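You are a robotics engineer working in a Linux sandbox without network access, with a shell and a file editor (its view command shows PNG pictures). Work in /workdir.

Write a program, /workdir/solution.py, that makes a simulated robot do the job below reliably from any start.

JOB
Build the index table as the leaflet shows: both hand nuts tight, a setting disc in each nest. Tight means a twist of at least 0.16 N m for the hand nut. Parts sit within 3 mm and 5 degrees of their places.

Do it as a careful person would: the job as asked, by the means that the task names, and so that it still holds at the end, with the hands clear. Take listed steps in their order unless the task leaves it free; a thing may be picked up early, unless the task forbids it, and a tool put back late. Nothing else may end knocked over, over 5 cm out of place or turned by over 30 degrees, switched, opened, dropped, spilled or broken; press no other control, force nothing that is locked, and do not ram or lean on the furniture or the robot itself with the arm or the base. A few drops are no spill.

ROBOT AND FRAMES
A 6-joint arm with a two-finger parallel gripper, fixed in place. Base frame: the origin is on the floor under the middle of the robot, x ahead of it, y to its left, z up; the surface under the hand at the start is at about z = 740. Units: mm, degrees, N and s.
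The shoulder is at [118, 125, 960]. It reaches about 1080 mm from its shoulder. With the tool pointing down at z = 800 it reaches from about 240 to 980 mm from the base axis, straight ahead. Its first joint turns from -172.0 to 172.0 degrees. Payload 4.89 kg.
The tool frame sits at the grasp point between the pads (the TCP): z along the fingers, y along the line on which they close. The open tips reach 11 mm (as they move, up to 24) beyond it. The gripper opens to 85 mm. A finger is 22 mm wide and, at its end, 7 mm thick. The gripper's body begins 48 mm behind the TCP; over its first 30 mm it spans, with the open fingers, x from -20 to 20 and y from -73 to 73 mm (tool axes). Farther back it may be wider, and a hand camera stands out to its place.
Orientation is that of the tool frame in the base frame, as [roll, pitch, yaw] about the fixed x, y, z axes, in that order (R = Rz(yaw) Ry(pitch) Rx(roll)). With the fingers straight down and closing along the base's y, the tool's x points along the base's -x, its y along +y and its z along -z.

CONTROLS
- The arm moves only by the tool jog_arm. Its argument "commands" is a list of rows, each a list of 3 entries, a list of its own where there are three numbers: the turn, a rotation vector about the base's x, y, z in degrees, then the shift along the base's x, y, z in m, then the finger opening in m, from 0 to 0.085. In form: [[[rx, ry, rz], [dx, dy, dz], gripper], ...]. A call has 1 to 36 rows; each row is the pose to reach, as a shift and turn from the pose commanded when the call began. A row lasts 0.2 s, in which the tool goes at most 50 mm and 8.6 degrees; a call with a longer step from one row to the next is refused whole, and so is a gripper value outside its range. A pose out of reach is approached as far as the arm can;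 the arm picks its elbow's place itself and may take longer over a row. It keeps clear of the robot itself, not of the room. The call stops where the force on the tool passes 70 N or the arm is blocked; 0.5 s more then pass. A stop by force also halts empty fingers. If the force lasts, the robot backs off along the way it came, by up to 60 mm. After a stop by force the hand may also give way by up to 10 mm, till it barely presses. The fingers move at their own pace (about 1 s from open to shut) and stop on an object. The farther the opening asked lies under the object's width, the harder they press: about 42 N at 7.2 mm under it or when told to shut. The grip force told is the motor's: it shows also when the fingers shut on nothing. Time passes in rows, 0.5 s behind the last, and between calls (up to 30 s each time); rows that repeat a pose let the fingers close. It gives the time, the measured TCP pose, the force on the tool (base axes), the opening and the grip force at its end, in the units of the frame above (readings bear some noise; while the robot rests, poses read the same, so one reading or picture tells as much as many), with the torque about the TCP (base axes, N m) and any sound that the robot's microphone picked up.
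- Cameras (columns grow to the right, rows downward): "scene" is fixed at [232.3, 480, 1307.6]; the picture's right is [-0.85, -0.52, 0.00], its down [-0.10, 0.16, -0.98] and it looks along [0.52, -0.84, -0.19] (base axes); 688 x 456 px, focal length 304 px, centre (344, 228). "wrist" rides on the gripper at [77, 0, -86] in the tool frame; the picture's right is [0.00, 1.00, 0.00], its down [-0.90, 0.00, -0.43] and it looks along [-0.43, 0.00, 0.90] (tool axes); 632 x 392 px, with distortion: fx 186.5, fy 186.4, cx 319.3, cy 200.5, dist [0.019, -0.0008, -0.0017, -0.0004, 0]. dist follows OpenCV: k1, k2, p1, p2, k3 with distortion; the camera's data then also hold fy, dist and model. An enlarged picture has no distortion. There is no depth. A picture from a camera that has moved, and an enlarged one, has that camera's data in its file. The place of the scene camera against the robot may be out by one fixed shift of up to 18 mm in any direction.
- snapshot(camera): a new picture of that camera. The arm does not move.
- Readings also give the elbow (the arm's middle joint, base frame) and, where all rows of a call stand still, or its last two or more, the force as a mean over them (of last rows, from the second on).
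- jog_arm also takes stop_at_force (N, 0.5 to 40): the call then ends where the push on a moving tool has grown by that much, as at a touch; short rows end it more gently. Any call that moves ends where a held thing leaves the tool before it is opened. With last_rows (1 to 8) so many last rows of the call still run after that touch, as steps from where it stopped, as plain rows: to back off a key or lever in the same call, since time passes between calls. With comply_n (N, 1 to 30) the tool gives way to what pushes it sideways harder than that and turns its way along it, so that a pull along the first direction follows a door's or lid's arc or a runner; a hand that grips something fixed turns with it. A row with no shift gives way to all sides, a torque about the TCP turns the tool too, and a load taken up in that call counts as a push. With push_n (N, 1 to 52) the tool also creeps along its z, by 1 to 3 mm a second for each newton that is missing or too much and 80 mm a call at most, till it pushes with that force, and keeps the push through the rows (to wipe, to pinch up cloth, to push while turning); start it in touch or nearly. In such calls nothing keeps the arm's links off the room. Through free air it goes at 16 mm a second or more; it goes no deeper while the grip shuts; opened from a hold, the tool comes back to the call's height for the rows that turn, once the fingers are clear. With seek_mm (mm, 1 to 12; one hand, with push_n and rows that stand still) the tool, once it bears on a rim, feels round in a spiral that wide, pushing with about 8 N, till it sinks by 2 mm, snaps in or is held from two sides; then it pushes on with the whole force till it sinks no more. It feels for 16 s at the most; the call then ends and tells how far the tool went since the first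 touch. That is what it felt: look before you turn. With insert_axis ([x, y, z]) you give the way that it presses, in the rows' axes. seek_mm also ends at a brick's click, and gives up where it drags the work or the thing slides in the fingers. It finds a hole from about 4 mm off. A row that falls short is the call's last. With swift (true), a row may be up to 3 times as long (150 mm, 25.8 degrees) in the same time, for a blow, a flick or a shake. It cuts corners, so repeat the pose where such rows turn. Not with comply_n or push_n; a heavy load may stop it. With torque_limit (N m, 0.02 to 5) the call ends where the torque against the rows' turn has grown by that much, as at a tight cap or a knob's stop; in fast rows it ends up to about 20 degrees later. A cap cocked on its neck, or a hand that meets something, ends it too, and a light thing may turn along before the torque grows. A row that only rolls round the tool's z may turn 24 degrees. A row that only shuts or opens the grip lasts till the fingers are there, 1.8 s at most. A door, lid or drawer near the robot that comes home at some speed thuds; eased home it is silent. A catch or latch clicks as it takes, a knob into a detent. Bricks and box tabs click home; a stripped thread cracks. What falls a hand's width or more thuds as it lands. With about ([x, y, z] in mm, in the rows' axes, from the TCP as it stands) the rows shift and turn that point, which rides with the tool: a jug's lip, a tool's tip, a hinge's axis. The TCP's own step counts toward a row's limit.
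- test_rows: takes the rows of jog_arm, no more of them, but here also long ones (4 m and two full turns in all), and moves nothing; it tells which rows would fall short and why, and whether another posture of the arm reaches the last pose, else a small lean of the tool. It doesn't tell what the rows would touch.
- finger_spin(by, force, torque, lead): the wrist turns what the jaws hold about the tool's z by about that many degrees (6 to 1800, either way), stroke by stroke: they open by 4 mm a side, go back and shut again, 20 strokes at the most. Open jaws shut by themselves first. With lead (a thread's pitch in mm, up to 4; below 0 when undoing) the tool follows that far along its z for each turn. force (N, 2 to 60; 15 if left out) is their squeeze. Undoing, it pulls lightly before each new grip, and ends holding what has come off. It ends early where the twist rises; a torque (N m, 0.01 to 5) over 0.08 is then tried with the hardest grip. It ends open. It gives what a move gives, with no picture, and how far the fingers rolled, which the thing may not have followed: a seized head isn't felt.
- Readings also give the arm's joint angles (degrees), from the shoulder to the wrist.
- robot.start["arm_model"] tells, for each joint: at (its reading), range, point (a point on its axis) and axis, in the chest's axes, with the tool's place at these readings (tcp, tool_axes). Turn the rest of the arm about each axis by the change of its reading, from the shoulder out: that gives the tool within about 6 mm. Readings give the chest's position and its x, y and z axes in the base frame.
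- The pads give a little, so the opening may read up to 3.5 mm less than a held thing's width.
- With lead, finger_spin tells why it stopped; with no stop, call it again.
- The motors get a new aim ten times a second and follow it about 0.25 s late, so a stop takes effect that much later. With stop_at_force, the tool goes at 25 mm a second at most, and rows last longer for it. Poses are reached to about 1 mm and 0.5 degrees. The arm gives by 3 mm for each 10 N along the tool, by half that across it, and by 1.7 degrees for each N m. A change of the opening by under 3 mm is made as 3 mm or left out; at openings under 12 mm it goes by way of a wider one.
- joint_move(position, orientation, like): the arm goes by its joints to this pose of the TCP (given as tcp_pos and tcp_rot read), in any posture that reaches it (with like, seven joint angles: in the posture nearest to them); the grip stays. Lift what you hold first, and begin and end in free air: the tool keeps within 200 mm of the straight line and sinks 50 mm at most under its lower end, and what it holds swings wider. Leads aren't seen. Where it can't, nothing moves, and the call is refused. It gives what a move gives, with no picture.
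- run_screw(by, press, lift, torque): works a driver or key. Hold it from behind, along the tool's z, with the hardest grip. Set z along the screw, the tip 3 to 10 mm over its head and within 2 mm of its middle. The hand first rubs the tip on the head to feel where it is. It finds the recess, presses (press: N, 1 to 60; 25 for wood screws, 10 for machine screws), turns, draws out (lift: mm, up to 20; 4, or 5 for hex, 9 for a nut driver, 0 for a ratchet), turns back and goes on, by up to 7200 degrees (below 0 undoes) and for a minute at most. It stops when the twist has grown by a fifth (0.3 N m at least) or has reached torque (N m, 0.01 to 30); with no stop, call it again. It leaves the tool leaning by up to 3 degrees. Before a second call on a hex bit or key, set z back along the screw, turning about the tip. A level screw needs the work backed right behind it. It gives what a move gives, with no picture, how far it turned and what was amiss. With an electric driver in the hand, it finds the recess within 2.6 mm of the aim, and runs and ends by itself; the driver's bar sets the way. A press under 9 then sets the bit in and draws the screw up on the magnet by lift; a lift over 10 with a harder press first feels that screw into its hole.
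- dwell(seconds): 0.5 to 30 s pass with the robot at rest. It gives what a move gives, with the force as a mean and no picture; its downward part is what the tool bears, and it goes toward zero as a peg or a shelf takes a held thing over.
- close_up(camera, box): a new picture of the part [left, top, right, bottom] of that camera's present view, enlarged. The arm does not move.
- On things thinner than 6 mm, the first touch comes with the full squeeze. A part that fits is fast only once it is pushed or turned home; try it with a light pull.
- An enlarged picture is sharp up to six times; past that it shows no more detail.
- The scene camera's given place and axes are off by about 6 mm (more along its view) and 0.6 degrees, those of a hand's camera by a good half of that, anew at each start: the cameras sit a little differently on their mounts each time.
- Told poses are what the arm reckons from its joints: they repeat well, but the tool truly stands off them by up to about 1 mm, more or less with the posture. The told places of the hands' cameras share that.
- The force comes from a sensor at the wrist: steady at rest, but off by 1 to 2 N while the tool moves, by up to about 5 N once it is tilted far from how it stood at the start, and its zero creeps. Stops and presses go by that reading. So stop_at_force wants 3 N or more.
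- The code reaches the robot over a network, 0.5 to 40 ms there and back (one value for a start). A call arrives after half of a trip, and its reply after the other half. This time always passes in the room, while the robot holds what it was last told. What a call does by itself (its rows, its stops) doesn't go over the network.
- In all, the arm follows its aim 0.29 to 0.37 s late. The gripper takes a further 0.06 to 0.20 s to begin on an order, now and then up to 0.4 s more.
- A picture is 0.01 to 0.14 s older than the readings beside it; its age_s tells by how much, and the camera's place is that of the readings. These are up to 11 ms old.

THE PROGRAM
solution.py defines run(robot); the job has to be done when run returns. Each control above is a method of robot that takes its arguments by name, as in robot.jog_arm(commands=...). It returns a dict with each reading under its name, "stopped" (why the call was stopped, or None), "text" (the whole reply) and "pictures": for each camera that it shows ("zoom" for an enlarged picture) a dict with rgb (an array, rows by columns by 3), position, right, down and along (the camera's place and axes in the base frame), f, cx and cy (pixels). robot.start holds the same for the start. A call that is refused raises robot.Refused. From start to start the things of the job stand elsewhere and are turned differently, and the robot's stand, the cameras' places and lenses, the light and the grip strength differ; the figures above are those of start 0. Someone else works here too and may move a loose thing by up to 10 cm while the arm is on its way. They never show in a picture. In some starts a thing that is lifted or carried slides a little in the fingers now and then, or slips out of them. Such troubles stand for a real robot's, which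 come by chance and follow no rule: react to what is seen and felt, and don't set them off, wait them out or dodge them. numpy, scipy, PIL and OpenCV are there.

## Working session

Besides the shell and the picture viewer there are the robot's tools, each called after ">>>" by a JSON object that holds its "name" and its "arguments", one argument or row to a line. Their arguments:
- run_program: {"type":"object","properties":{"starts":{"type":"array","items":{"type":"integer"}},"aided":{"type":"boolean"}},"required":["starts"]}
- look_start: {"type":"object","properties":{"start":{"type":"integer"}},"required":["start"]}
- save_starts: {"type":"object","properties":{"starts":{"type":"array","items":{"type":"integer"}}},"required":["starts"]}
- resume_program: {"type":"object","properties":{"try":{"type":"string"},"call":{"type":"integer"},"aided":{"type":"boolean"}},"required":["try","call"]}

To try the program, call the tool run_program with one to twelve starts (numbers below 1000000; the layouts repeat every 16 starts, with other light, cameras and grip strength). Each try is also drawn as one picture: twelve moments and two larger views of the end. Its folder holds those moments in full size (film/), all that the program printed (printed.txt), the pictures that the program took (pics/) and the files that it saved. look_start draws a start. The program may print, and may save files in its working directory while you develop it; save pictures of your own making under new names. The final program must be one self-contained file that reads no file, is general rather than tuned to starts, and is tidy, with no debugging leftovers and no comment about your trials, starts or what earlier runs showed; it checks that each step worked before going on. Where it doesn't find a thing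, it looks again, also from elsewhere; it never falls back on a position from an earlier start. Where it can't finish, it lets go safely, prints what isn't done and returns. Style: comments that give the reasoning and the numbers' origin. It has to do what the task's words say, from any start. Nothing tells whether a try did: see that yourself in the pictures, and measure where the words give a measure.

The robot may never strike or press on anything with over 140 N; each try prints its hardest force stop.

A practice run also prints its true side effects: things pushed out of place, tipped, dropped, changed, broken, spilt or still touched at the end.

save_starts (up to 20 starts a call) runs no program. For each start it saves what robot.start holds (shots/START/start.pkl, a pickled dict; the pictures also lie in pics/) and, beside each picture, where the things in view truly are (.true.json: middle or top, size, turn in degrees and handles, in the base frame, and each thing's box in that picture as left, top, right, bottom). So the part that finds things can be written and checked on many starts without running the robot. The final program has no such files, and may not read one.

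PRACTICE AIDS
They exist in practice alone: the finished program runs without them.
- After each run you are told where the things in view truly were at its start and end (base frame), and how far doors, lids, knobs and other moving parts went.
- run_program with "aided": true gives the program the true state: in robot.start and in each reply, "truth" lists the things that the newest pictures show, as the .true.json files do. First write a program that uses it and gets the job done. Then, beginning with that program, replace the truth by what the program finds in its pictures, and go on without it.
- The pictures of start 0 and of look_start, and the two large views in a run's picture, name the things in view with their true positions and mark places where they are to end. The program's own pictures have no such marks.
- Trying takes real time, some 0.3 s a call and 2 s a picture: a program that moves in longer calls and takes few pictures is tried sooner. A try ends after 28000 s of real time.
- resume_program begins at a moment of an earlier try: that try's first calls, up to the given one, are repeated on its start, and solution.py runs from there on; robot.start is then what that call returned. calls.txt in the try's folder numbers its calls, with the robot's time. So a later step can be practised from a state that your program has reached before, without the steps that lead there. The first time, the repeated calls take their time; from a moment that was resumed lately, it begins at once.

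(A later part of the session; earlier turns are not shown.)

```bash
cd /workdir; cat src/a_shapes.py; cat src/c_arm.py
```

```text
"""Builds the index table as its leaflet shows.

The wrist camera does all the looking.  Each part is a set of 3-D edges that is fitted to enlarged
pictures; the bed plate, seen from several sides, also calibrates the camera's mount.  Parts are
lowered under a force stop, and each step is checked by depth and by a picture.

Units are mm, degrees, N and N m, in the base frame.  A thing's pose is the vector
[x, y, z of the middle of its foot, yaw, tilt about x, tilt about y].
"""
from collections import namedtuple
from dataclasses import dataclass, replace
from itertools import product

import cv2
import numpy as np
from scipy.spatial.transform import Rotation

UP = np.array([0.0, 0.0, 1.0])
ROUGH_TABLE_Z = 740.0      # from the task; the calibration measures it


class Setback(Exception):
    """A step went wrong in a way that looking again and repeating it may put right."""


class GiveUp(Exception):
    """A step can't be done."""


# ---------------------------------------------------------------------------- geometry

def wrap(angle, period=360.0):
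    return (angle + period / 2) % period - period / 2


def heading(angle):
    a = np.radians(angle)
    return np.stack([np.cos(a), np.sin(a), 0 * a], -1)


def bearing(p):
    return np.degrees(np.arctan2(p[..., 1], p[..., 0]))


def turn(vector):
    return Rotation.from_rotvec(vector, degrees=True).as_matrix()


def turn_of(matrix):
    return Rotation.from_matrix(matrix).as_rotvec(degrees=True)


def attitude(pose):
    return turn([pose[4], pose[5], 0]) @ turn(pose[3] * UP)


def level(position, yaw=0.0):
    return np.r_[position, yaw, 0.0, 0.0]


def tilt(pose):
    return np.hypot(pose[4], pose[5])


def apart(a, b):
    """Horizontal distance."""
    return np.linalg.norm(a[..., :2] - b[..., :2], axis=-1)


def grid(reach, step):
    g = np.arange(-round(reach / step), round(reach / step) + 1) * step
    return np.stack(np.meshgrid(g, g, [0.0]), -1).reshape(-1, 3)


def fingertip(opening):
    """How far the tips lie beyond the TCP: they swing on 57 mm links, from 11 mm (open) to 24 (shut)."""
    return 11 + (np.sqrt(57.15 ** 2 - (opening / 2 - 5.3) ** 2) - 43.3) * 13 / 13.6


# ---------------------------------------------------------------------------- the parts
# Sizes were measured in enlarged pictures.  An edge is a table of rows [point, tangent].  A chamfer
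# is listed with both its edges, as the light decides which of the two shows.

def chain(points):
    step = np.diff(points, axis=0)
    return np.c_[points[:-1] + step / 2, step / np.linalg.norm(step, axis=1, keepdims=True)]


def line(a, b, z, n):
    return chain(np.c_[np.linspace(a, b, n + 1), np.full(n + 1, z)])


def arc(radius, z, n, at=(0, 0), span=(0, 360)):
    a = span[0] + (np.arange(n) + 0.5) * (span[1] - span[0]) / n
    return np.c_[radius * heading(a) + [*at, z], heading(a + 90)]


def rings(n, *radius_z, at=(0, 0)):
    return np.vstack([arc(radius, z, n, at) for radius, z in radius_z])


def copies(edge, *angles):
    return np.vstack([(edge.reshape(-1, 3) @ turn(a * UP).T).reshape(-1, 6) for a in angles])


def mirrored(edge):
    return np.vstack([edge, edge * [1, -1, 1, 1, -1, 1]])


def knob_outline(z):
    a = np.linspace(0, 360, 97)
    return chain(heading(a) * (15.67 + 1.45 * np.cos(np.radians(8 * a)))[:, None] + z * UP)


@dataclass(eq=False)
class Kind:
    name: str
    centred: list           # edges that look the same at any yaw
    solids: list            # upright cylinders (x, y, radius, bottom, top) that hide or obstruct
    turning: list = ()      # edges that tell the yaw
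    period: float = 0       # the turn after which it looks the same; 0 for a round part
    count: int = 1
    width: float = 0        # what the gripper reads on it
    tips: float = 0         # height of the fingertips over its foot in the grip
    blob: tuple = (0, 0)    # range of the largest circle within its outline
    face: object = None     # a ring on which its colour is read
    colour: tuple = ()      # ranges of blueness, greenness and brightness against the table's
    slack: float = 0.3      # how far a true edge may lie from these
    on_side: "Kind" = None  # how it looks after a fall, if it can come to rest like that
    reverse: "Kind" = None  # how it looks with top and underside swapped, if they differ
    turned: "Kind" = None   # for a fallen part: what a quarter turn in the hand makes of it

    def __post_init__(self):
        self.edges = np.vstack([*self.centred, *self.turning])
        self.n_centred = sum(len(e) for e in self.centred)
        self.radius = np.linalg.norm(self.edges[:, :2], axis=1).max()
        self.height = self.edges[:, 2].max()
        self.cloud = np.vstack([arc(r, top, int(r) + 4, (x, y))[:, :3] for x, y, radius, _, top in self.solids
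                                for r in np.arange(radius, 0, -8)])


def bush(name, height, tips, width, colour):
    return Kind(name, [rings(40, (12.5, height), (13, height - 0.5)), rings(30, (7.15, height), (6.3, height - 0.85))],
                [(0, 0, 13, 0, height - 0.5)], width=width, tips=tips, blob=(9, 19), face=arc(10, height, 40),
                colour=colour)


PALE = ((-0.17, -0.04), (-0.04, 0.03), (0.8, 9))
IVORY = ((-0.24, -0.07), (0.01, 0.09), (1.0, 9))
BRASS = ((-0.7, -0.135), (-0.03, 0.25), (0.6, 9))
BRONZE = ((-0.7, -0.17), (-0.12, 0.005), (0.3, 9))
RED = ((-1, -0.15), (-1, -0.09), (0.3, 9))
GREEN = ((-0.15, 0.15), (0.09, 2), (0.2, 9))
BLACK = ((-0.15, 0.02), (-0.06, 0.03), (0, 1.3))

CORNERS = (45, 135, 225, 315)
PEG_CIRCLE = 52.0
STAR_POST = np.array([-55.0, 0.0, 97.0])      # the tips of the posts; the bed's x points to its stripe
DRIVER_POST = np.array([50.0, 0.0, 92.0])
STRIPE_X = 115.5
BED_TOP = 16.0
BED_SIZE = np.array([150, 75, BED_TOP])       # from the middle of its foot

TALL_BUSH = bush("tall bush", 16, 7, 25.7, IVORY)
SHORT_BUSH = bush("short bush", 10, 3, 24.7, BRONZE)
DRIVER = Kind("driver wheel", [arc(6.1, 39, 30)],
              [(0, 0, 17, 0, 32), (0, 0, 14, 32, 39), (0, 0, 61, 0, 15), (55, 0, 27, 0, 5), (74, 0, 3, 5, 15)],
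              [arc(61.05, 15, 70, span=(48, 312)), mirrored(line((48, 39.3), (77, 10.3), 5, 14)),
               arc(3.45, 15, 16, (74.25, 0))],
              period=360, width=33.6, tips=18, blob=(54, 72), face=arc(24, 15, 40), colour=RED)
STAR = Kind("star wheel", [arc(6.1, 31, 30)], [(0, 0, 17, 0, 24), (0, 0, 14, 24, 31), (0, 0, 74, 0, 8)],
            [copies(arc(61.8, 8, 20, (105, 0), (143, 217)), 0, 90, 180, 270),
             copies(mirrored(line((32, 4.3), (72, 4.3), 8, 10)), *CORNERS)],
            period=90, width=33.1, tips=11, blob=(22, 52), face=arc(22, 8, 40), colour=GREEN, slack=0.5)
PULLEY = Kind("toothed pulley", [rings(40, (20.05, 20), (6.3, 20))], [(0, 0, 20, 0, 20)],
              width=40.1, tips=6, blob=(16, 25), face=arc(13, 20, 40), colour=PALE)
NUT = Kind("hand nut", [arc(4.25, 21, 30)], [(0, 0, 17, 0, 21)], [knob_outline(21)], period=45, count=2,
           width=31.9, tips=9, blob=(9, 21), face=arc(9, 21, 40), colour=BLACK)
# Bright light washes out the dial's hub and pegs and swells its rim, so the rim has more points and slack.
DIAL = Kind("dial plate", [arc(82.1, 8, 180), rings(20, (17.3, 26), (18, 25.3), (6.4, 25.3), (7.1, 26))],
            [(0, 0, 18, 8, 25.5), (0, 0, 82, 0, 8), *[(*PEG_CIRCLE * heading(a)[:2], 7, 8, 15) for a in CORNERS]],
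            [copies(rings(16, (6.8, 16), (8, 14.8), at=(PEG_CIRCLE, 0)), *CORNERS)],
            period=90, width=35.3, tips=11, blob=(70, 92), face=arc(70, 8, 40), colour=PALE, slack=0.7)
NEST = Kind("disc nest", [arc(28.6, 16, 80), rings(30, (25.4, 15.2), (26.2, 16), (8.3, 11.4), (9, 12))],
            [(0, 0, 28.5, 0, 11.5)], count=4, width=56.4, tips=3.5, blob=(24, 35), face=arc(16, 12, 40), colour=PALE)
DISC = Kind("setting disc",
            [rings(60, (24.05, 12), (25, 11)), rings(20, *[(r, 12) for r in (21.05, 20.45, 18.05, 17.45)])],
            [(0, 0, 25, 0, 11.5)], count=4, width=49.7, tips=5.5, blob=(21, 32), face=arc(12, 12, 40), colour=BRASS)
PARTS = (TALL_BUSH, SHORT_BUSH, DRIVER, STAR, PULLEY, NUT, DIAL, NEST, DISC)


def add_falls(kind, rims, **underside):
    """On its side a part has its top towards +x and shows the upper halves of its rims.  One with an
    underside of its own can also lie upside down."""
    r = max(kind.width / 2, np.abs(rims[:, 0]).max())
    edges = (rims.reshape(-1, 3) @ turn([0, 90, 0]).T).reshape(-1, 6) + [-kind.height / 2, 0, r, 0, 0, 0]
    kind.on_side = replace(kind, centred=[], turning=[edges[edges[:, 2] > r]], solids=[(0, 0, r, 0, r)],
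                           period=360 if underside else 180, face=arc(2, 2 * r, 6), turned=kind)
    if underside:
        kind.reverse = replace(kind, **underside, reverse=kind, turned=kind.on_side)


add_falls(TALL_BUSH, rings(60, (12.9, 0.3), (12.9, 15.7)))
add_falls(SHORT_BUSH, rings(60, (12.9, 0.3), (12.9, 9.7)))
add_falls(DISC, rings(60, (24.8, 0.5), (24.8, 11.5)))
add_falls(NEST, rings(60, (28.2, 0.4), (28.5, 16)),
          centred=[arc(28.2, 16, 40), arc(8.3, 16, 60)], face=arc(16, 16, 40), solids=[(0, 0, 28.2, 0, 15.5)])
add_falls(PULLEY, np.vstack([rings(60, (20, 0), (20, 20)), arc(6.3, 20, 24)]),
          centred=[rings(40, (20.05, 20), (6.3, 11.5))], face=arc(18, 20, 40), solids=[(0, 0, 20, 0, 11.5)])
add_falls(NUT, rings(60, (9.3, 0), (15.7, 9), (15.7, 21)),
          centred=[rings(30, (4.2, 21), (9.3, 21))], turning=[knob_outline(12)], face=arc(12, 12, 40),
          solids=[(0, 0, 17, 0, 12), (0, 0, 9, 12, 21)])
# A nut lies on its lobes at any roll, so its rims are only roughly known; its brass boss tells it instead.
NUT.on_side = NUT.reverse.turned = replace(NUT.on_side, slack=0.9, face=arc(2, 25, 6, (-7.5, 0)), colour=BRASS)

BED = Kind("bed plate", [],
           [(post[0], 0, radius, BED_TOP, post[2] - drop) for post in (STAR_POST, DRIVER_POST)
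            for radius, drop in ((6, 14), (2.4, 0))],
           [line((105, -70), (105, 70), 16.3, 30), line((126, -70), (126, 70), 16.3, 30),
            mirrored(line((-140, 75), (140, 75), 14.5, 40)), copies(line((150, -68), (150, 68), 14.5, 20), 0, 180),
            arc(3.1, STAR_POST[2], 24, STAR_POST[:2]), arc(3.1, DRIVER_POST[2], 24, DRIVER_POST[:2])], period=360)
BED.cloud = np.vstack([BED.cloud, [p + BED_TOP * UP for p in grid(150, 7.5) if abs(p[1]) <= 75]])


@dataclass(eq=False)
class Thing:
    kind: Kind
    pose: np.ndarray

    def at(self, points):
        """Points of the thing's own frame in the base frame."""
        return points @ attitude(self.pose).T + self.pose[:3]

    def edges(self, rows=slice(None)):
        edges = self.kind.edges[rows]
        return self.at(edges[:, :3]), edges[:, 3:] @ attitude(self.pose).T

    def solids(self):
        """The cylinders stay upright, so on a tilted thing they end at the low side of their tops."""
        slope = np.sin(np.radians(tilt(self.pose)))
        return [(*middle[:2], radius, bottom + self.pose[2], middle[2] - slope * radius)
                for x, y, radius, bottom, top in self.kind.solids for middle in [self.at(np.array([x, y, top]))]]

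    @property
    def middle(self):
        return self.at(self.kind.height / 2 * UP)


# ---------------------------------------------------------------------------- the arm

SHOULDER = np.array([60.0, 0.0, 960.0])      # where the first two joints' axes meet


class Hand(namedtuple("Hand", "tcp yaw lean")):
    """A pose of the tool with its closing line level.  `yaw` points from the TCP to the camera's side;
    at `lean` 0 the fingers point down, and a positive lean swings them towards that side."""

    @property
    def axes(self):
        x = heading(self.yaw)
        return np.c_[x, np.cross(x, UP), -UP] @ turn([0, self.lean, 0])

    def moved(self, shift=0.0, yaw=0.0):
        return Hand(self.tcp + shift, self.yaw + yaw, self.lean)

    def wrist(self):
        """The first joint's angle, the forearm's end and the way from there to the tool's axis.
        The lengths are the arm model's."""
        axes = self.axes
        point = self.tcp - 242 * axes[:, 2]
        swing = bearing(point - SHOULDER) - np.degrees(np.arcsin(134 / max(134, apart(point, SHOULDER))))
        outward = np.cross(axes[:, 2], heading(swing + 90))
        return swing, point - 100 * outward / np.linalg.norm(outward), outward

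    def posture(self):
        """First joint, distance from shoulder to wrist, and last joint."""
        swing, wrist, outward = self.wrist()
        arm = wrist - SHOULDER
        return swing, np.hypot(arm @ heading(swing), arm[2]), bearing(outward @ self.axes * [-1, 1, 1])

    def overswing(self):
        """How far the first joint is past where the upper arm meets the robot's body.  A lowered one goes further."""
        swing, wrist, _ = self.wrist()
        ahead, above = (wrist - SHOULDER) @ heading(swing), wrist[2] - SHOULDER[2]
        lowered = np.degrees(np.arctan2(ahead, above) - np.arccos(min(1, np.hypot(ahead, above) / 817)))
        return max(0.0, np.interp(lowered, (22, 46), (-107.5, -116)) - swing)

    def reachable(self):
        """Upper arm and forearm make 817 mm, and the last joint ends at 175 degrees."""
        _, stretch, twist = self.posture()
        return 300 < stretch < 806 and abs(twist) < 168 and self.overswing() < 0.5

    def within_reach(self):
        swing, stretch, _ = self.posture()
        tcp = self.tcp - heading(swing) * max(0, stretch - 810)
        return self._replace(tcp=SHOULDER + turn(self.overswing() * UP) @ (tcp - SHOULDER))

    def turn_to(self, goal):
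        """The turn in yaw to the goal that doesn't take the last joint past its ends."""
        (swing0, _, twist0), (swing1, _, twist1) = self.posture(), goal.posture()
        rough = wrap(swing1 - swing0) - (twist1 - twist0)
        return rough + wrap(goal.yaw - self.yaw - rough)

    def balls(self, opening):
        """Balls (middles, radii) that cover fingers, links, body, camera and wrist."""
        side, end = opening / 2, fingertip(opening)
        half = [(x, side + 4, end - back, 5) for x in (-6, 6) for back in (5, 14)]
        half += [(0, side + 8, end - 30, 12), (0, side + 10, end - 48, 16), (0, side / 2 + 30, -55, 22)]
        balls = np.array([*half, *np.multiply(half, [1, -1, 1, 1]), (75, 0, -100, 32), (-45, 0, -97, 25),
                          (0, 0, -90, 40), (0, 0, -150, 45), (0, 0, -230, 60)])
        return np.vstack([self.tcp + balls[:, :3] @ self.axes.T, self.wrist()[1]]), np.r_[balls[:, 3], 55]


def facing(position, twist, lean=0.0):
    """The hand at a position with its last joint at about `twist`; 0 has the camera towards the robot."""
    return Hand(position, Hand(position, 0.0, 0.0).posture()[0] + 180 - twist, lean)


class Arm:
    """Absolute poses on top of jog_arm, whose rows count from the pose last commanded."""

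    def __init__(self, robot):
        self.robot, self.reading = robot, robot.start
        self.opening = 85.0          # as commanded
        self.holding = None          # the width of what has to stay between the fingers
        self.aim, self.aim_axes = self.tcp, self.axes
        self.mount = np.zeros(8)
        self.wide = self.view(robot.start["pictures"]["wrist"])

    @property
    def tcp(self):
        return np.array(self.reading["tcp_pos"], float)

    @property
    def axes(self):
        return Rotation.from_euler("xyz", self.reading["tcp_rot"], degrees=True).as_matrix()

    @property
    def hand(self):
        axes = self.aim_axes
        return Hand(self.aim, bearing(axes[:, 1]) + 90, np.degrees(np.arcsin(axes[2, 0])))

    @property
    def width(self):
        return self.reading["gripper_width"]

    @property
    def force(self):
        return np.array(self.reading["contact_force"], float)

    def send(self, hands, **options):
        """One call.  Returns whether it ran to its end."""
        rows = [[turn_of(h.axes @ self.aim_axes.T).tolist(), ((h.tcp - self.aim) / 1000).tolist(), self.opening / 1000]
                for h in hands]
        try:
            self.reading = self.robot.jog_arm(commands=rows, **options)
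        except self.robot.Refused as refusal:
            raise Setback(f"a move was refused: {refusal}") from refusal
        last = hands[-1]
        off, turned = self.tcp - last.tcp, turn_of(self.axes @ last.axes.T)
        giving = "push_n" in options or "comply_n" in options
        stopped = bool(self.reading["stopped"]) or (np.linalg.norm(off) > 10 and not giving)       # or it fell short
        # The commanded pose isn't told.  Each landing scatters round it by about 0.4 mm, so the
        # readings only nudge its estimate, unless the call ended somewhere else.
        wandered = stopped or "comply_n" in options or "seek_mm" in options
        trust = 1.0 if wandered or np.linalg.norm(off) > 2.5 or np.linalg.norm(turned) > 2 else 0.35
        self.aim, self.aim_axes = last.tcp + trust * off, turn(trust * turned) @ last.axes
        if "push_n" in options and not stopped:       # the arm gives by 0.3 mm for each newton
            self.aim = np.r_[(self.aim if wandered else last.tcp)[:2], self.tcp[2] - 0.3 * self.force[2]]
        if self.holding and self.width < self.holding - 6:
            self.holding = None
            raise Setback("the part left the fingers")
        return not stopped

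    def follow(self, hands, step=42.0, turn_step=7.8, rest=1, **options):
        """Passes through poses whose yaws count on from the present one.  Returns False at a stop."""
        rows, last = [], self.hand
        for hand in hands:
            change = np.hypot(hand.yaw - last.yaw, hand.lean - last.lean)
            n = int(max(np.linalg.norm(hand.tcp - last.tcp) / step, change / turn_step)) + 1
            rows += [Hand(*(a + (b - a) * k / n for a, b in zip(last, hand))) for k in range(1, n + 1)]
            last = hand
        rows += rows[-1:] * rest
        while rows:
            # A call's turns are kept under half a turn, where a rotation vector flips.
            n = next((k for k, row in enumerate(rows[:36]) if abs(row.yaw - rows[0].yaw) > 150), 36)
            if not self.send(rows[:n], **options):
                return False
            rows = rows[n:]
        return True

    def move(self, goal, **options):
        """Goes straight to a pose."""
        return self.follow([goal._replace(yaw=self.hand.yaw + self.hand.turn_to(goal))], **options)

    def roll(self, angle, step, **options):
        """Turns on the spot, for which a row may be up to 24 degrees.  Returns False at a stop."""
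        calls = int(abs(angle) // 140) + 1
        return all(self.follow([self.hand.moved(yaw=angle / calls)], turn_step=step, rest=0, **options)
                   for _ in range(calls))

    def feel(self, goal, force, **options):
        """Goes straight to a pose, slowly, until the push has grown by `force`.  Returns whether it got there."""
        return self.move(goal, step=4.5, rest=0, stop_at_force=force, **options)

    def set_opening(self, opening):
        self.opening, self.holding = min(opening, 85.0), None
        self.send([self.hand])

    def view(self, picture):
        return View(picture, self.tcp, self.axes, self.width, self.mount)

    def enlarge(self, box):
        return self.view(self.robot.close_up(camera="wrist", box=[float(b) for b in box])["pictures"]["zoom"])

    def look_at(self, middle, radius):
        """An enlarged picture of a ball.  The camera rides on the tool, so the first picture tells where it lies."""
        wide = self.wide
        point = wide.tcp + wide.tool @ self.axes.T @ (middle - self.tcp)
        size = np.array(wide.rgb.shape[1::-1])
        half = np.minimum(max(33, radius * wide.scale(point)) * size / size[1], size / 2)     # six times at most
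        centre = np.clip(wide.project(point), half, size - half)
        return self.enlarge([*centre - half, *centre + half])
```

```bash
cd /workdir; cat src/b_vision.py
```

```text
# ---------------------------------------------------------------------------- pictures

def sample(image, uv):
    """The image's values at any array of pixel positions (cv2.remap wants them in short rows)."""
    flat = uv.reshape(-1, 2).astype(np.float32)
    rows = np.pad(flat, ((0, 1024 - len(flat) % 1024), (0, 0))).reshape(-1, 1024, 2)
    values = cv2.remap(image, rows, None, cv2.INTER_LINEAR).reshape(-1, *image.shape[2:])
    return values[:len(flat)].reshape(uv.shape[:-1] + image.shape[2:])


def tint(rgb):
    """Blueness, greenness and brightness; the first two hardly depend on the exposure."""
    r, g, b = np.moveaxis(np.float32(rgb), -1, 0)
    total = r + g + b + 20
    return np.stack([(b - r) / total, (2 * g - r - b) / total, total], -1)


class View:
    """A wrist picture with the place of the camera and of the fingers."""

    def __init__(self, picture, tcp, tool, opening, mount):
        self.rgb = picture["rgb"]
        self.tcp, self.tool, self.opening = tcp, tool, opening
        self.told_eye = np.array(picture["position"], float)
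        self.told_axes = Rotation.from_matrix([picture[k] for k in ("right", "down", "along")]).as_matrix()
        self.focal = np.array([picture["f"], picture.get("fy", picture["f"])])
        self.centre = np.array([picture["cx"], picture["cy"]])
        self.distortion = picture.get("dist")
        # The root lifts the contrast of dark parts against their shadows.
        self.image = cv2.GaussianBlur(np.sqrt(np.float32(self.rgb) * 255), (0, 0), 1.0)
        self.fields = {}
        self.remount(mount)

    def remount(self, mount):
        """Corrects the told place of the camera: a shift and a turn in its own axes, and a tilt of the
        whole hand about the base's x and y, which the joints' readings miss by up to half a degree."""
        droop = turn([*mount[6:], 0])
        self.eye = self.tcp + droop @ (self.told_eye + mount[:3] @ self.told_axes - self.tcp)
        self.axes = turn(mount[3:6]) @ self.told_axes @ droop.T

    def project(self, points):
        c = (points - self.eye) @ self.axes.T
        xy = c[..., :2] / np.maximum(c[..., 2:], 1e-3)
        if self.distortion is not None:
            k1, k2, p1, p2, _ = self.distortion
            r2 = np.minimum((xy ** 2).sum(-1, keepdims=True), 9)
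            xy = xy * (1 + k1 * r2 + k2 * r2 ** 2 + 2 * (xy @ [p2, p1])[..., None]) + r2 * [p2, p1]
        return xy * self.focal + self.centre

    def scale(self, points):
        """Pixels per mm."""
        return self.focal[0] / np.maximum((points - self.eye) @ self.axes[2], 10)

    def normals(self, points, tangents):
        t = self.project(points + 0.1 * tangents) - self.project(points)
        return t[:, ::-1] * [1, -1] / (np.linalg.norm(t, axis=1, keepdims=True) + 1e-9)

    def sees(self, points, solids=()):
        """Which points lie in the picture, hidden neither by one of the solids nor by the gripper."""
        uv = self.project(points)
        seen = ((uv > 3) & (uv < np.array(self.rgb.shape[1::-1]) - 4)).all(-1)
        ray = self.eye - points
        for x, y, radius, bottom, top in solids:
            enter, leave = (np.clip((z - points[..., 2]) / ray[..., 2], 0, 1) for z in (bottom, top - 0.5))
            off, flat = points[..., :2] - [x, y], ray[..., :2]
            nearest = np.clip(-(off * flat).sum(-1) / ((flat ** 2).sum(-1) + 1e-9), enter, leave)
            seen &= (leave <= enter) | (np.linalg.norm(off + nearest[..., None] * flat, axis=-1) > radius + 0.5)
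        # The fingers fill the slab |x| < 11 of the tool frame and thicken towards the palm.
        eye, ray = (self.eye - self.tcp) @ self.tool, -ray @ self.tool
        for x in (13, 6, 0, -6, -13):
            t = (x - eye[0]) / np.minimum(ray[..., 0], -1e-6)
            outside = np.abs(eye[1] + t * ray[..., 1]) - self.opening / 2
            behind = fingertip(self.opening) + 2 - eye[2] - t * ray[..., 2]
            seen &= ~((t < 1) & (behind > 0) & ((behind > 55) | ((outside > -1.5) & (outside < 12 + behind))))
        return seen

    def field(self, blur):
        """Edge directions as doubled angles, so that dark-on-light and light-on-dark count alike.
        Their length levels off at 1, so that a faint edge counts nearly as much as a strong one."""
        blur = round(max(blur, 1.0), 1)
        if blur not in self.fields:
            image = cv2.GaussianBlur(self.image, (0, 0), blur / 2)
            gx, gy = cv2.Sobel(image, -1, 1, 0) / 8, cv2.Sobel(image, -1, 0, 1) / 8
            xx, yy, xy = (gx * gx).sum(2), (gy * gy).sum(2), (gx * gy).sum(2)
            faint = 25 / (3 + blur)      # the slope of a step of some 30 grey levels
            field = np.dstack([xx - yy, 2 * xy]) / (xx + yy + faint ** 2)[..., None]
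            self.fields[blur] = cv2.GaussianBlur(field, (0, 0), blur / 2)
        return self.fields[blur]

    def match(self, points, tangents, shifts, step, solids):
        """How well the edges lie on those of the picture, for each of the shifts."""
        seen = self.sees(points, solids)
        nx, ny = self.normals(points, tangents)[seen].T
        field = self.field(step * self.scale(points.mean(0)))
        scores = [(sample(field, self.project(points[seen] + some[:, None])) * np.c_[nx * nx - ny * ny, 2 * nx * ny])
                  .sum((1, 2)) for some in np.array_split(shifts, len(shifts) // 4000 + 1)]
        return np.concatenate(scores) / max(seen.sum(), len(points) / 3)

    def edges_near(self, points, tangents, window):
        """For each point the picture's edge within about `window` mm: its place, normal and weight (0 to 1)."""
        uv, normal = self.project(points), self.normals(points, tangents)
        width = max(window * self.scale(points.mean(0)), 1.5)
        along = np.arange(-np.ceil(2 * width) - 2, np.ceil(2 * width) + 3) / 2
        profile = sample(self.image, uv[:, None] + along[:, None] * normal[:, None])
        slope = np.linalg.norm(profile[:, 2:] - profile[:, :-2], axis=2)
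        before, middle, after, along = slope[:, :-2], slope[:, 1:-1], slope[:, 2:], along[2:-2]
        peak = (middle >= before) & (middle > after)
        best = np.arange(len(uv)), (peak * middle * np.exp(-(along / width) ** 2)).argmax(1)
        a, b, c = before[best], middle[best], after[best]
        offset = along[best[1]] + np.clip((a - c) / np.minimum(a - 2 * b + c, -1e-6) / 4, -0.5, 0.5)
        return uv + offset[:, None] * normal, normal, peak[best] * b ** 2 / (b ** 2 + 25)

    def table_tint(self, blueness=None):
        """The table's tint, which tells the camera's colour cast and exposure, or None if it isn't in view.
        Unless its blueness is known, it is taken to be the bluest large area of those that aren't dark."""
        t = tint(cv2.blur(self.rgb, (5, 5))).reshape(-1, 3)
        t = t[(t[:, 2] > 0.4 * np.percentile(t[:, 2], 90)) & (np.abs(t[:, 1]) < 0.08)]
        if blueness is None:
            blueness = np.percentile(t[:, 0], 93)
        t = t[np.abs(t[:, 0] - blueness) < 0.03]       # the floor is at least 0.05 less blue, even in shadow
        return np.median(t, 0) if len(t) > 4000 else None


def peaks(scores, shifts, n, gap):
    """The indices of the n best scores whose shifts lie at least `gap` apart."""
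    scores = scores.copy()
    for _ in range(n):
        yield scores.argmax()
        scores[np.linalg.norm(shifts - shifts[scores.argmax()], axis=1) < gap] = -np.inf


def search(view, kind, pose, reach, step, yaws=None, solids=()):
    """The best pose on a grid of shifts and turns around the given one."""
    spots = [np.zeros(3)]
    if kind.n_centred and reach > 5 * step:       # a wide search goes by the round edges first
        shifts = grid(reach, step)
        scores = view.match(*Thing(kind, pose).edges(slice(kind.n_centred)), shifts, step, solids)
        spots, reach = [*spots, *shifts[list(peaks(scores, shifts, 3, 5))]], 2 * step
    loyalty = 0.004 * (yaws is not None)      # where the edges that tell the yaw are hidden, the given one stays
    if not kind.period:
        yaws = [0]
    elif yaws is None:
        yaws = np.arange(0, kind.period, np.degrees(2 * step / kind.radius))
    shifts, found = grid(reach, step), []
    for spot in spots:
        for yaw in yaws:
            thing = Thing(kind, pose + level(spot, yaw))
            scores = view.match(*thing.edges(), shifts, step, [*solids, *thing.solids()])
            found.append((scores.max() - loyalty * abs(yaw), thing.pose + level(shifts[scores.argmax()])))
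    return max(found, key=lambda f: f[0])[1]


def fit(views, kind, pose, spread, windows, solids=()):
    """Draws the edges onto the pictures' by robust least squares, in shrinking windows (mm).

    `spread` tells how far each entry of the pose may plausibly move (0 holds it).  Entries past the
    sixth are the camera's mount.  Returns them and the share of the edges that was found."""
    spread = np.array(spread, float)
    free, x = np.flatnonzero(spread), np.array(pose, float)

    def misses(x):
        if len(x) > 6:
            for view in views:
                view.remount(x[6:])
        points = Thing(kind, x).edges()[0]
        return np.concatenate([((view.project(points[seen]) - uv) * normal).sum(1) / view.scale(points[seen])
                               for view, seen, uv, normal, _ in found])

    for window in np.maximum(windows, kind.slack):
        thing = Thing(kind, x)
        points, tangents = thing.edges()
        visible = [(view, view.sees(points, [*solids, *thing.solids()])) for view in views]
        found = [(view, seen, *view.edges_near(points[seen], tangents[seen], window))
                 for view, seen in visible if seen.sum() >= 10]
        if not found:
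            return x, 0.0
        strength, miss = np.concatenate([f[4] for f in found]), misses(x)
        slope = np.stack([(misses(x + 0.01 * np.eye(len(x))[k]) - miss) / 0.01 for k in free], 1)
        change = np.zeros(len(free))
        for _ in range(6):
            weight = strength / (1 + ((miss + slope @ change) * 3 / window) ** 2) ** 2 / 0.5 ** 2
            change = np.linalg.solve(slope.T @ (slope * weight[:, None]) + np.diag(spread[free] ** -2),
                                     -slope.T @ (weight * miss) - (x - pose)[free] / spread[free] ** 2)
        x[free] += change
        miss = misses(x)
    close = np.abs(miss) < max(kind.slack, 0.8 / views[0].scale(x[:3]))
    return x, (strength * close).sum() / max(len(miss), len(points) / 3)


def locate(view, kind, pose, reach, yaws=None, solids=()):
    """Finds a thing near a pose, keeping its height and tilt.  Returns its pose and the share of edges found."""
    pixel = 1 / view.scale(pose[:3])
    spread = [5, 5, 0, 5 * bool(kind.period), 0, 0]
    pose = search(view, kind, pose, reach, max(1.2, pixel), yaws, solids)
    if kind.period:
        pose, _ = fit([view], kind, pose, spread, (2, 1.2), solids)
    # A second, fine search keeps the fit from settling on the wrong edge of a chamfer.
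    pose = search(view, kind, pose, 1.5, max(0.25, pixel / 2), [0], solids)
    return fit([view], kind, pose, spread, (0.5, 0.35, 0.35), solids)


def refine(views, kind, pose, solids=()):
    """Fits a thing's height and tilt as well."""
    return fit(views, kind, pose, [5, 5, 5, 5 * bool(kind.period), 5, 5], (0.8, 0.5, 0.35, 0.35), solids)


def colour_miss(views, thing, table_tint, solids=(), shifts=np.zeros(3)):
    """How far the thing's colour lies outside that of its kind (0 within), for each of the shifts.
    Glare may spoil the worst of several views, so that one is left out."""
    ring, (low, high), misses = thing.at(thing.kind.face[:, :3]), np.transpose(thing.kind.colour), []
    for view in views:
        seen = view.sees(ring, [*solids, *thing.solids()])
        if seen.any():
            rgb = np.median(sample(view.rgb, view.project(ring[seen] + shifts[..., None, :])), -2)
            colour = against(tint(rgb), table_tint)
            misses.append(np.abs(colour - np.clip(colour, low, high)) @ [1, 1, 0.1])
    return np.sort(misses, 0)[(len(misses) - 1) // 2] if misses else 1.0


def against(tints, table_tint):
    return (tints - table_tint * [1, 1, 0]) / [1, 1, table_tint[2]]


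# The table is mapped on square cells that cover the arm's whole reach.
CELL = 2.5
_AXIS = np.arange(-1200, 1200, CELL, dtype=np.float32)
CELLS = np.stack(np.meshgrid(_AXIS, _AXIS, [np.float32(0)], indexing="ij"), -1)[:, :, 0]


def cell_of(points):
    index = np.clip(np.rint((points[..., :2] - _AXIS[0]) / CELL).astype(int), 0, len(_AXIS) - 1)
    return index[..., 0], index[..., 1]


def depth_within(mask):
    return np.minimum(cv2.distanceTransform(np.uint8(mask), cv2.DIST_L2, 5), 400) * CELL


class Plan:
    """A picture redrawn as seen from straight above, true for things at height z."""

    def __init__(self, view, z, blueness):
        points = CELLS + np.float32([0, 0, z])
        self.seen = cv2.dilate(np.uint8(view.sees(points[::8, ::8])), np.ones((3, 3))).repeat(8, 0).repeat(8, 1) > 0
        self.seen[self.seen] = view.sees(points[self.seen])
        self.table_tint = view.table_tint(blueness)
        self.tints = np.zeros(points.shape, np.float32)
        if self.table_tint is not None:
            rgb = sample(cv2.GaussianBlur(view.rgb, (0, 0), 0.7), view.project(points[self.seen]))
            self.tints[self.seen] = against(tint(rgb), self.table_tint)
        # Grey things are about 0.11 less blue than the table.  Small blue patches are bores or highlights.
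        blue, green, bright = np.moveaxis(self.tints, -1, 0)
        bare = (blue > -0.06) & (np.abs(green) < 0.07) & (bright > 0.5)
        _, labels, stats, _ = cv2.connectedComponentsWithStats(np.uint8(bare), connectivity=4)
        self.bare = bare & (stats[:, 4] * CELL ** 2 > 3000)[labels]

    def blobs(self):
        """Middle and radius of the largest circles that fit into whatever covers the table."""
        depth = depth_within(~self.bare)
        smooth = cv2.GaussianBlur(depth, (0, 0), 0.7)
        tops = (smooth == cv2.dilate(smooth, np.ones((9, 9)))) & (depth > 8) & (depth < 100) & self.seen
        blobs = []
        for radius, middle in sorted(zip(depth[tops], CELLS[tops].astype(float)), key=lambda b: -b[0]):
            if all(apart(middle, other) > size for other, size in blobs):
                blobs.append((middle, radius))
        return blobs

    def stripes(self):
        """Middle and direction across of orange bars of about 21 x 150 mm.  Glare pales the orange."""
        for blueness in (-0.14, -0.18, -0.26):
            _, labels, stats, _ = cv2.connectedComponentsWithStats(
                np.uint8((self.tints[..., 0] < blueness) & (self.tints[..., 2] > 0.7)))
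            for k in np.flatnonzero(np.abs(stats[:, 4] * CELL ** 2 - 3500) < 1500):
                middle, size, angle = cv2.minAreaRect(CELLS[labels == k][:, :2].copy())
                if min(size) < 32 and 130 < max(size) < 170:
                    yield np.r_[middle, 0], angle + 90 * (size[0] > size[1])
```

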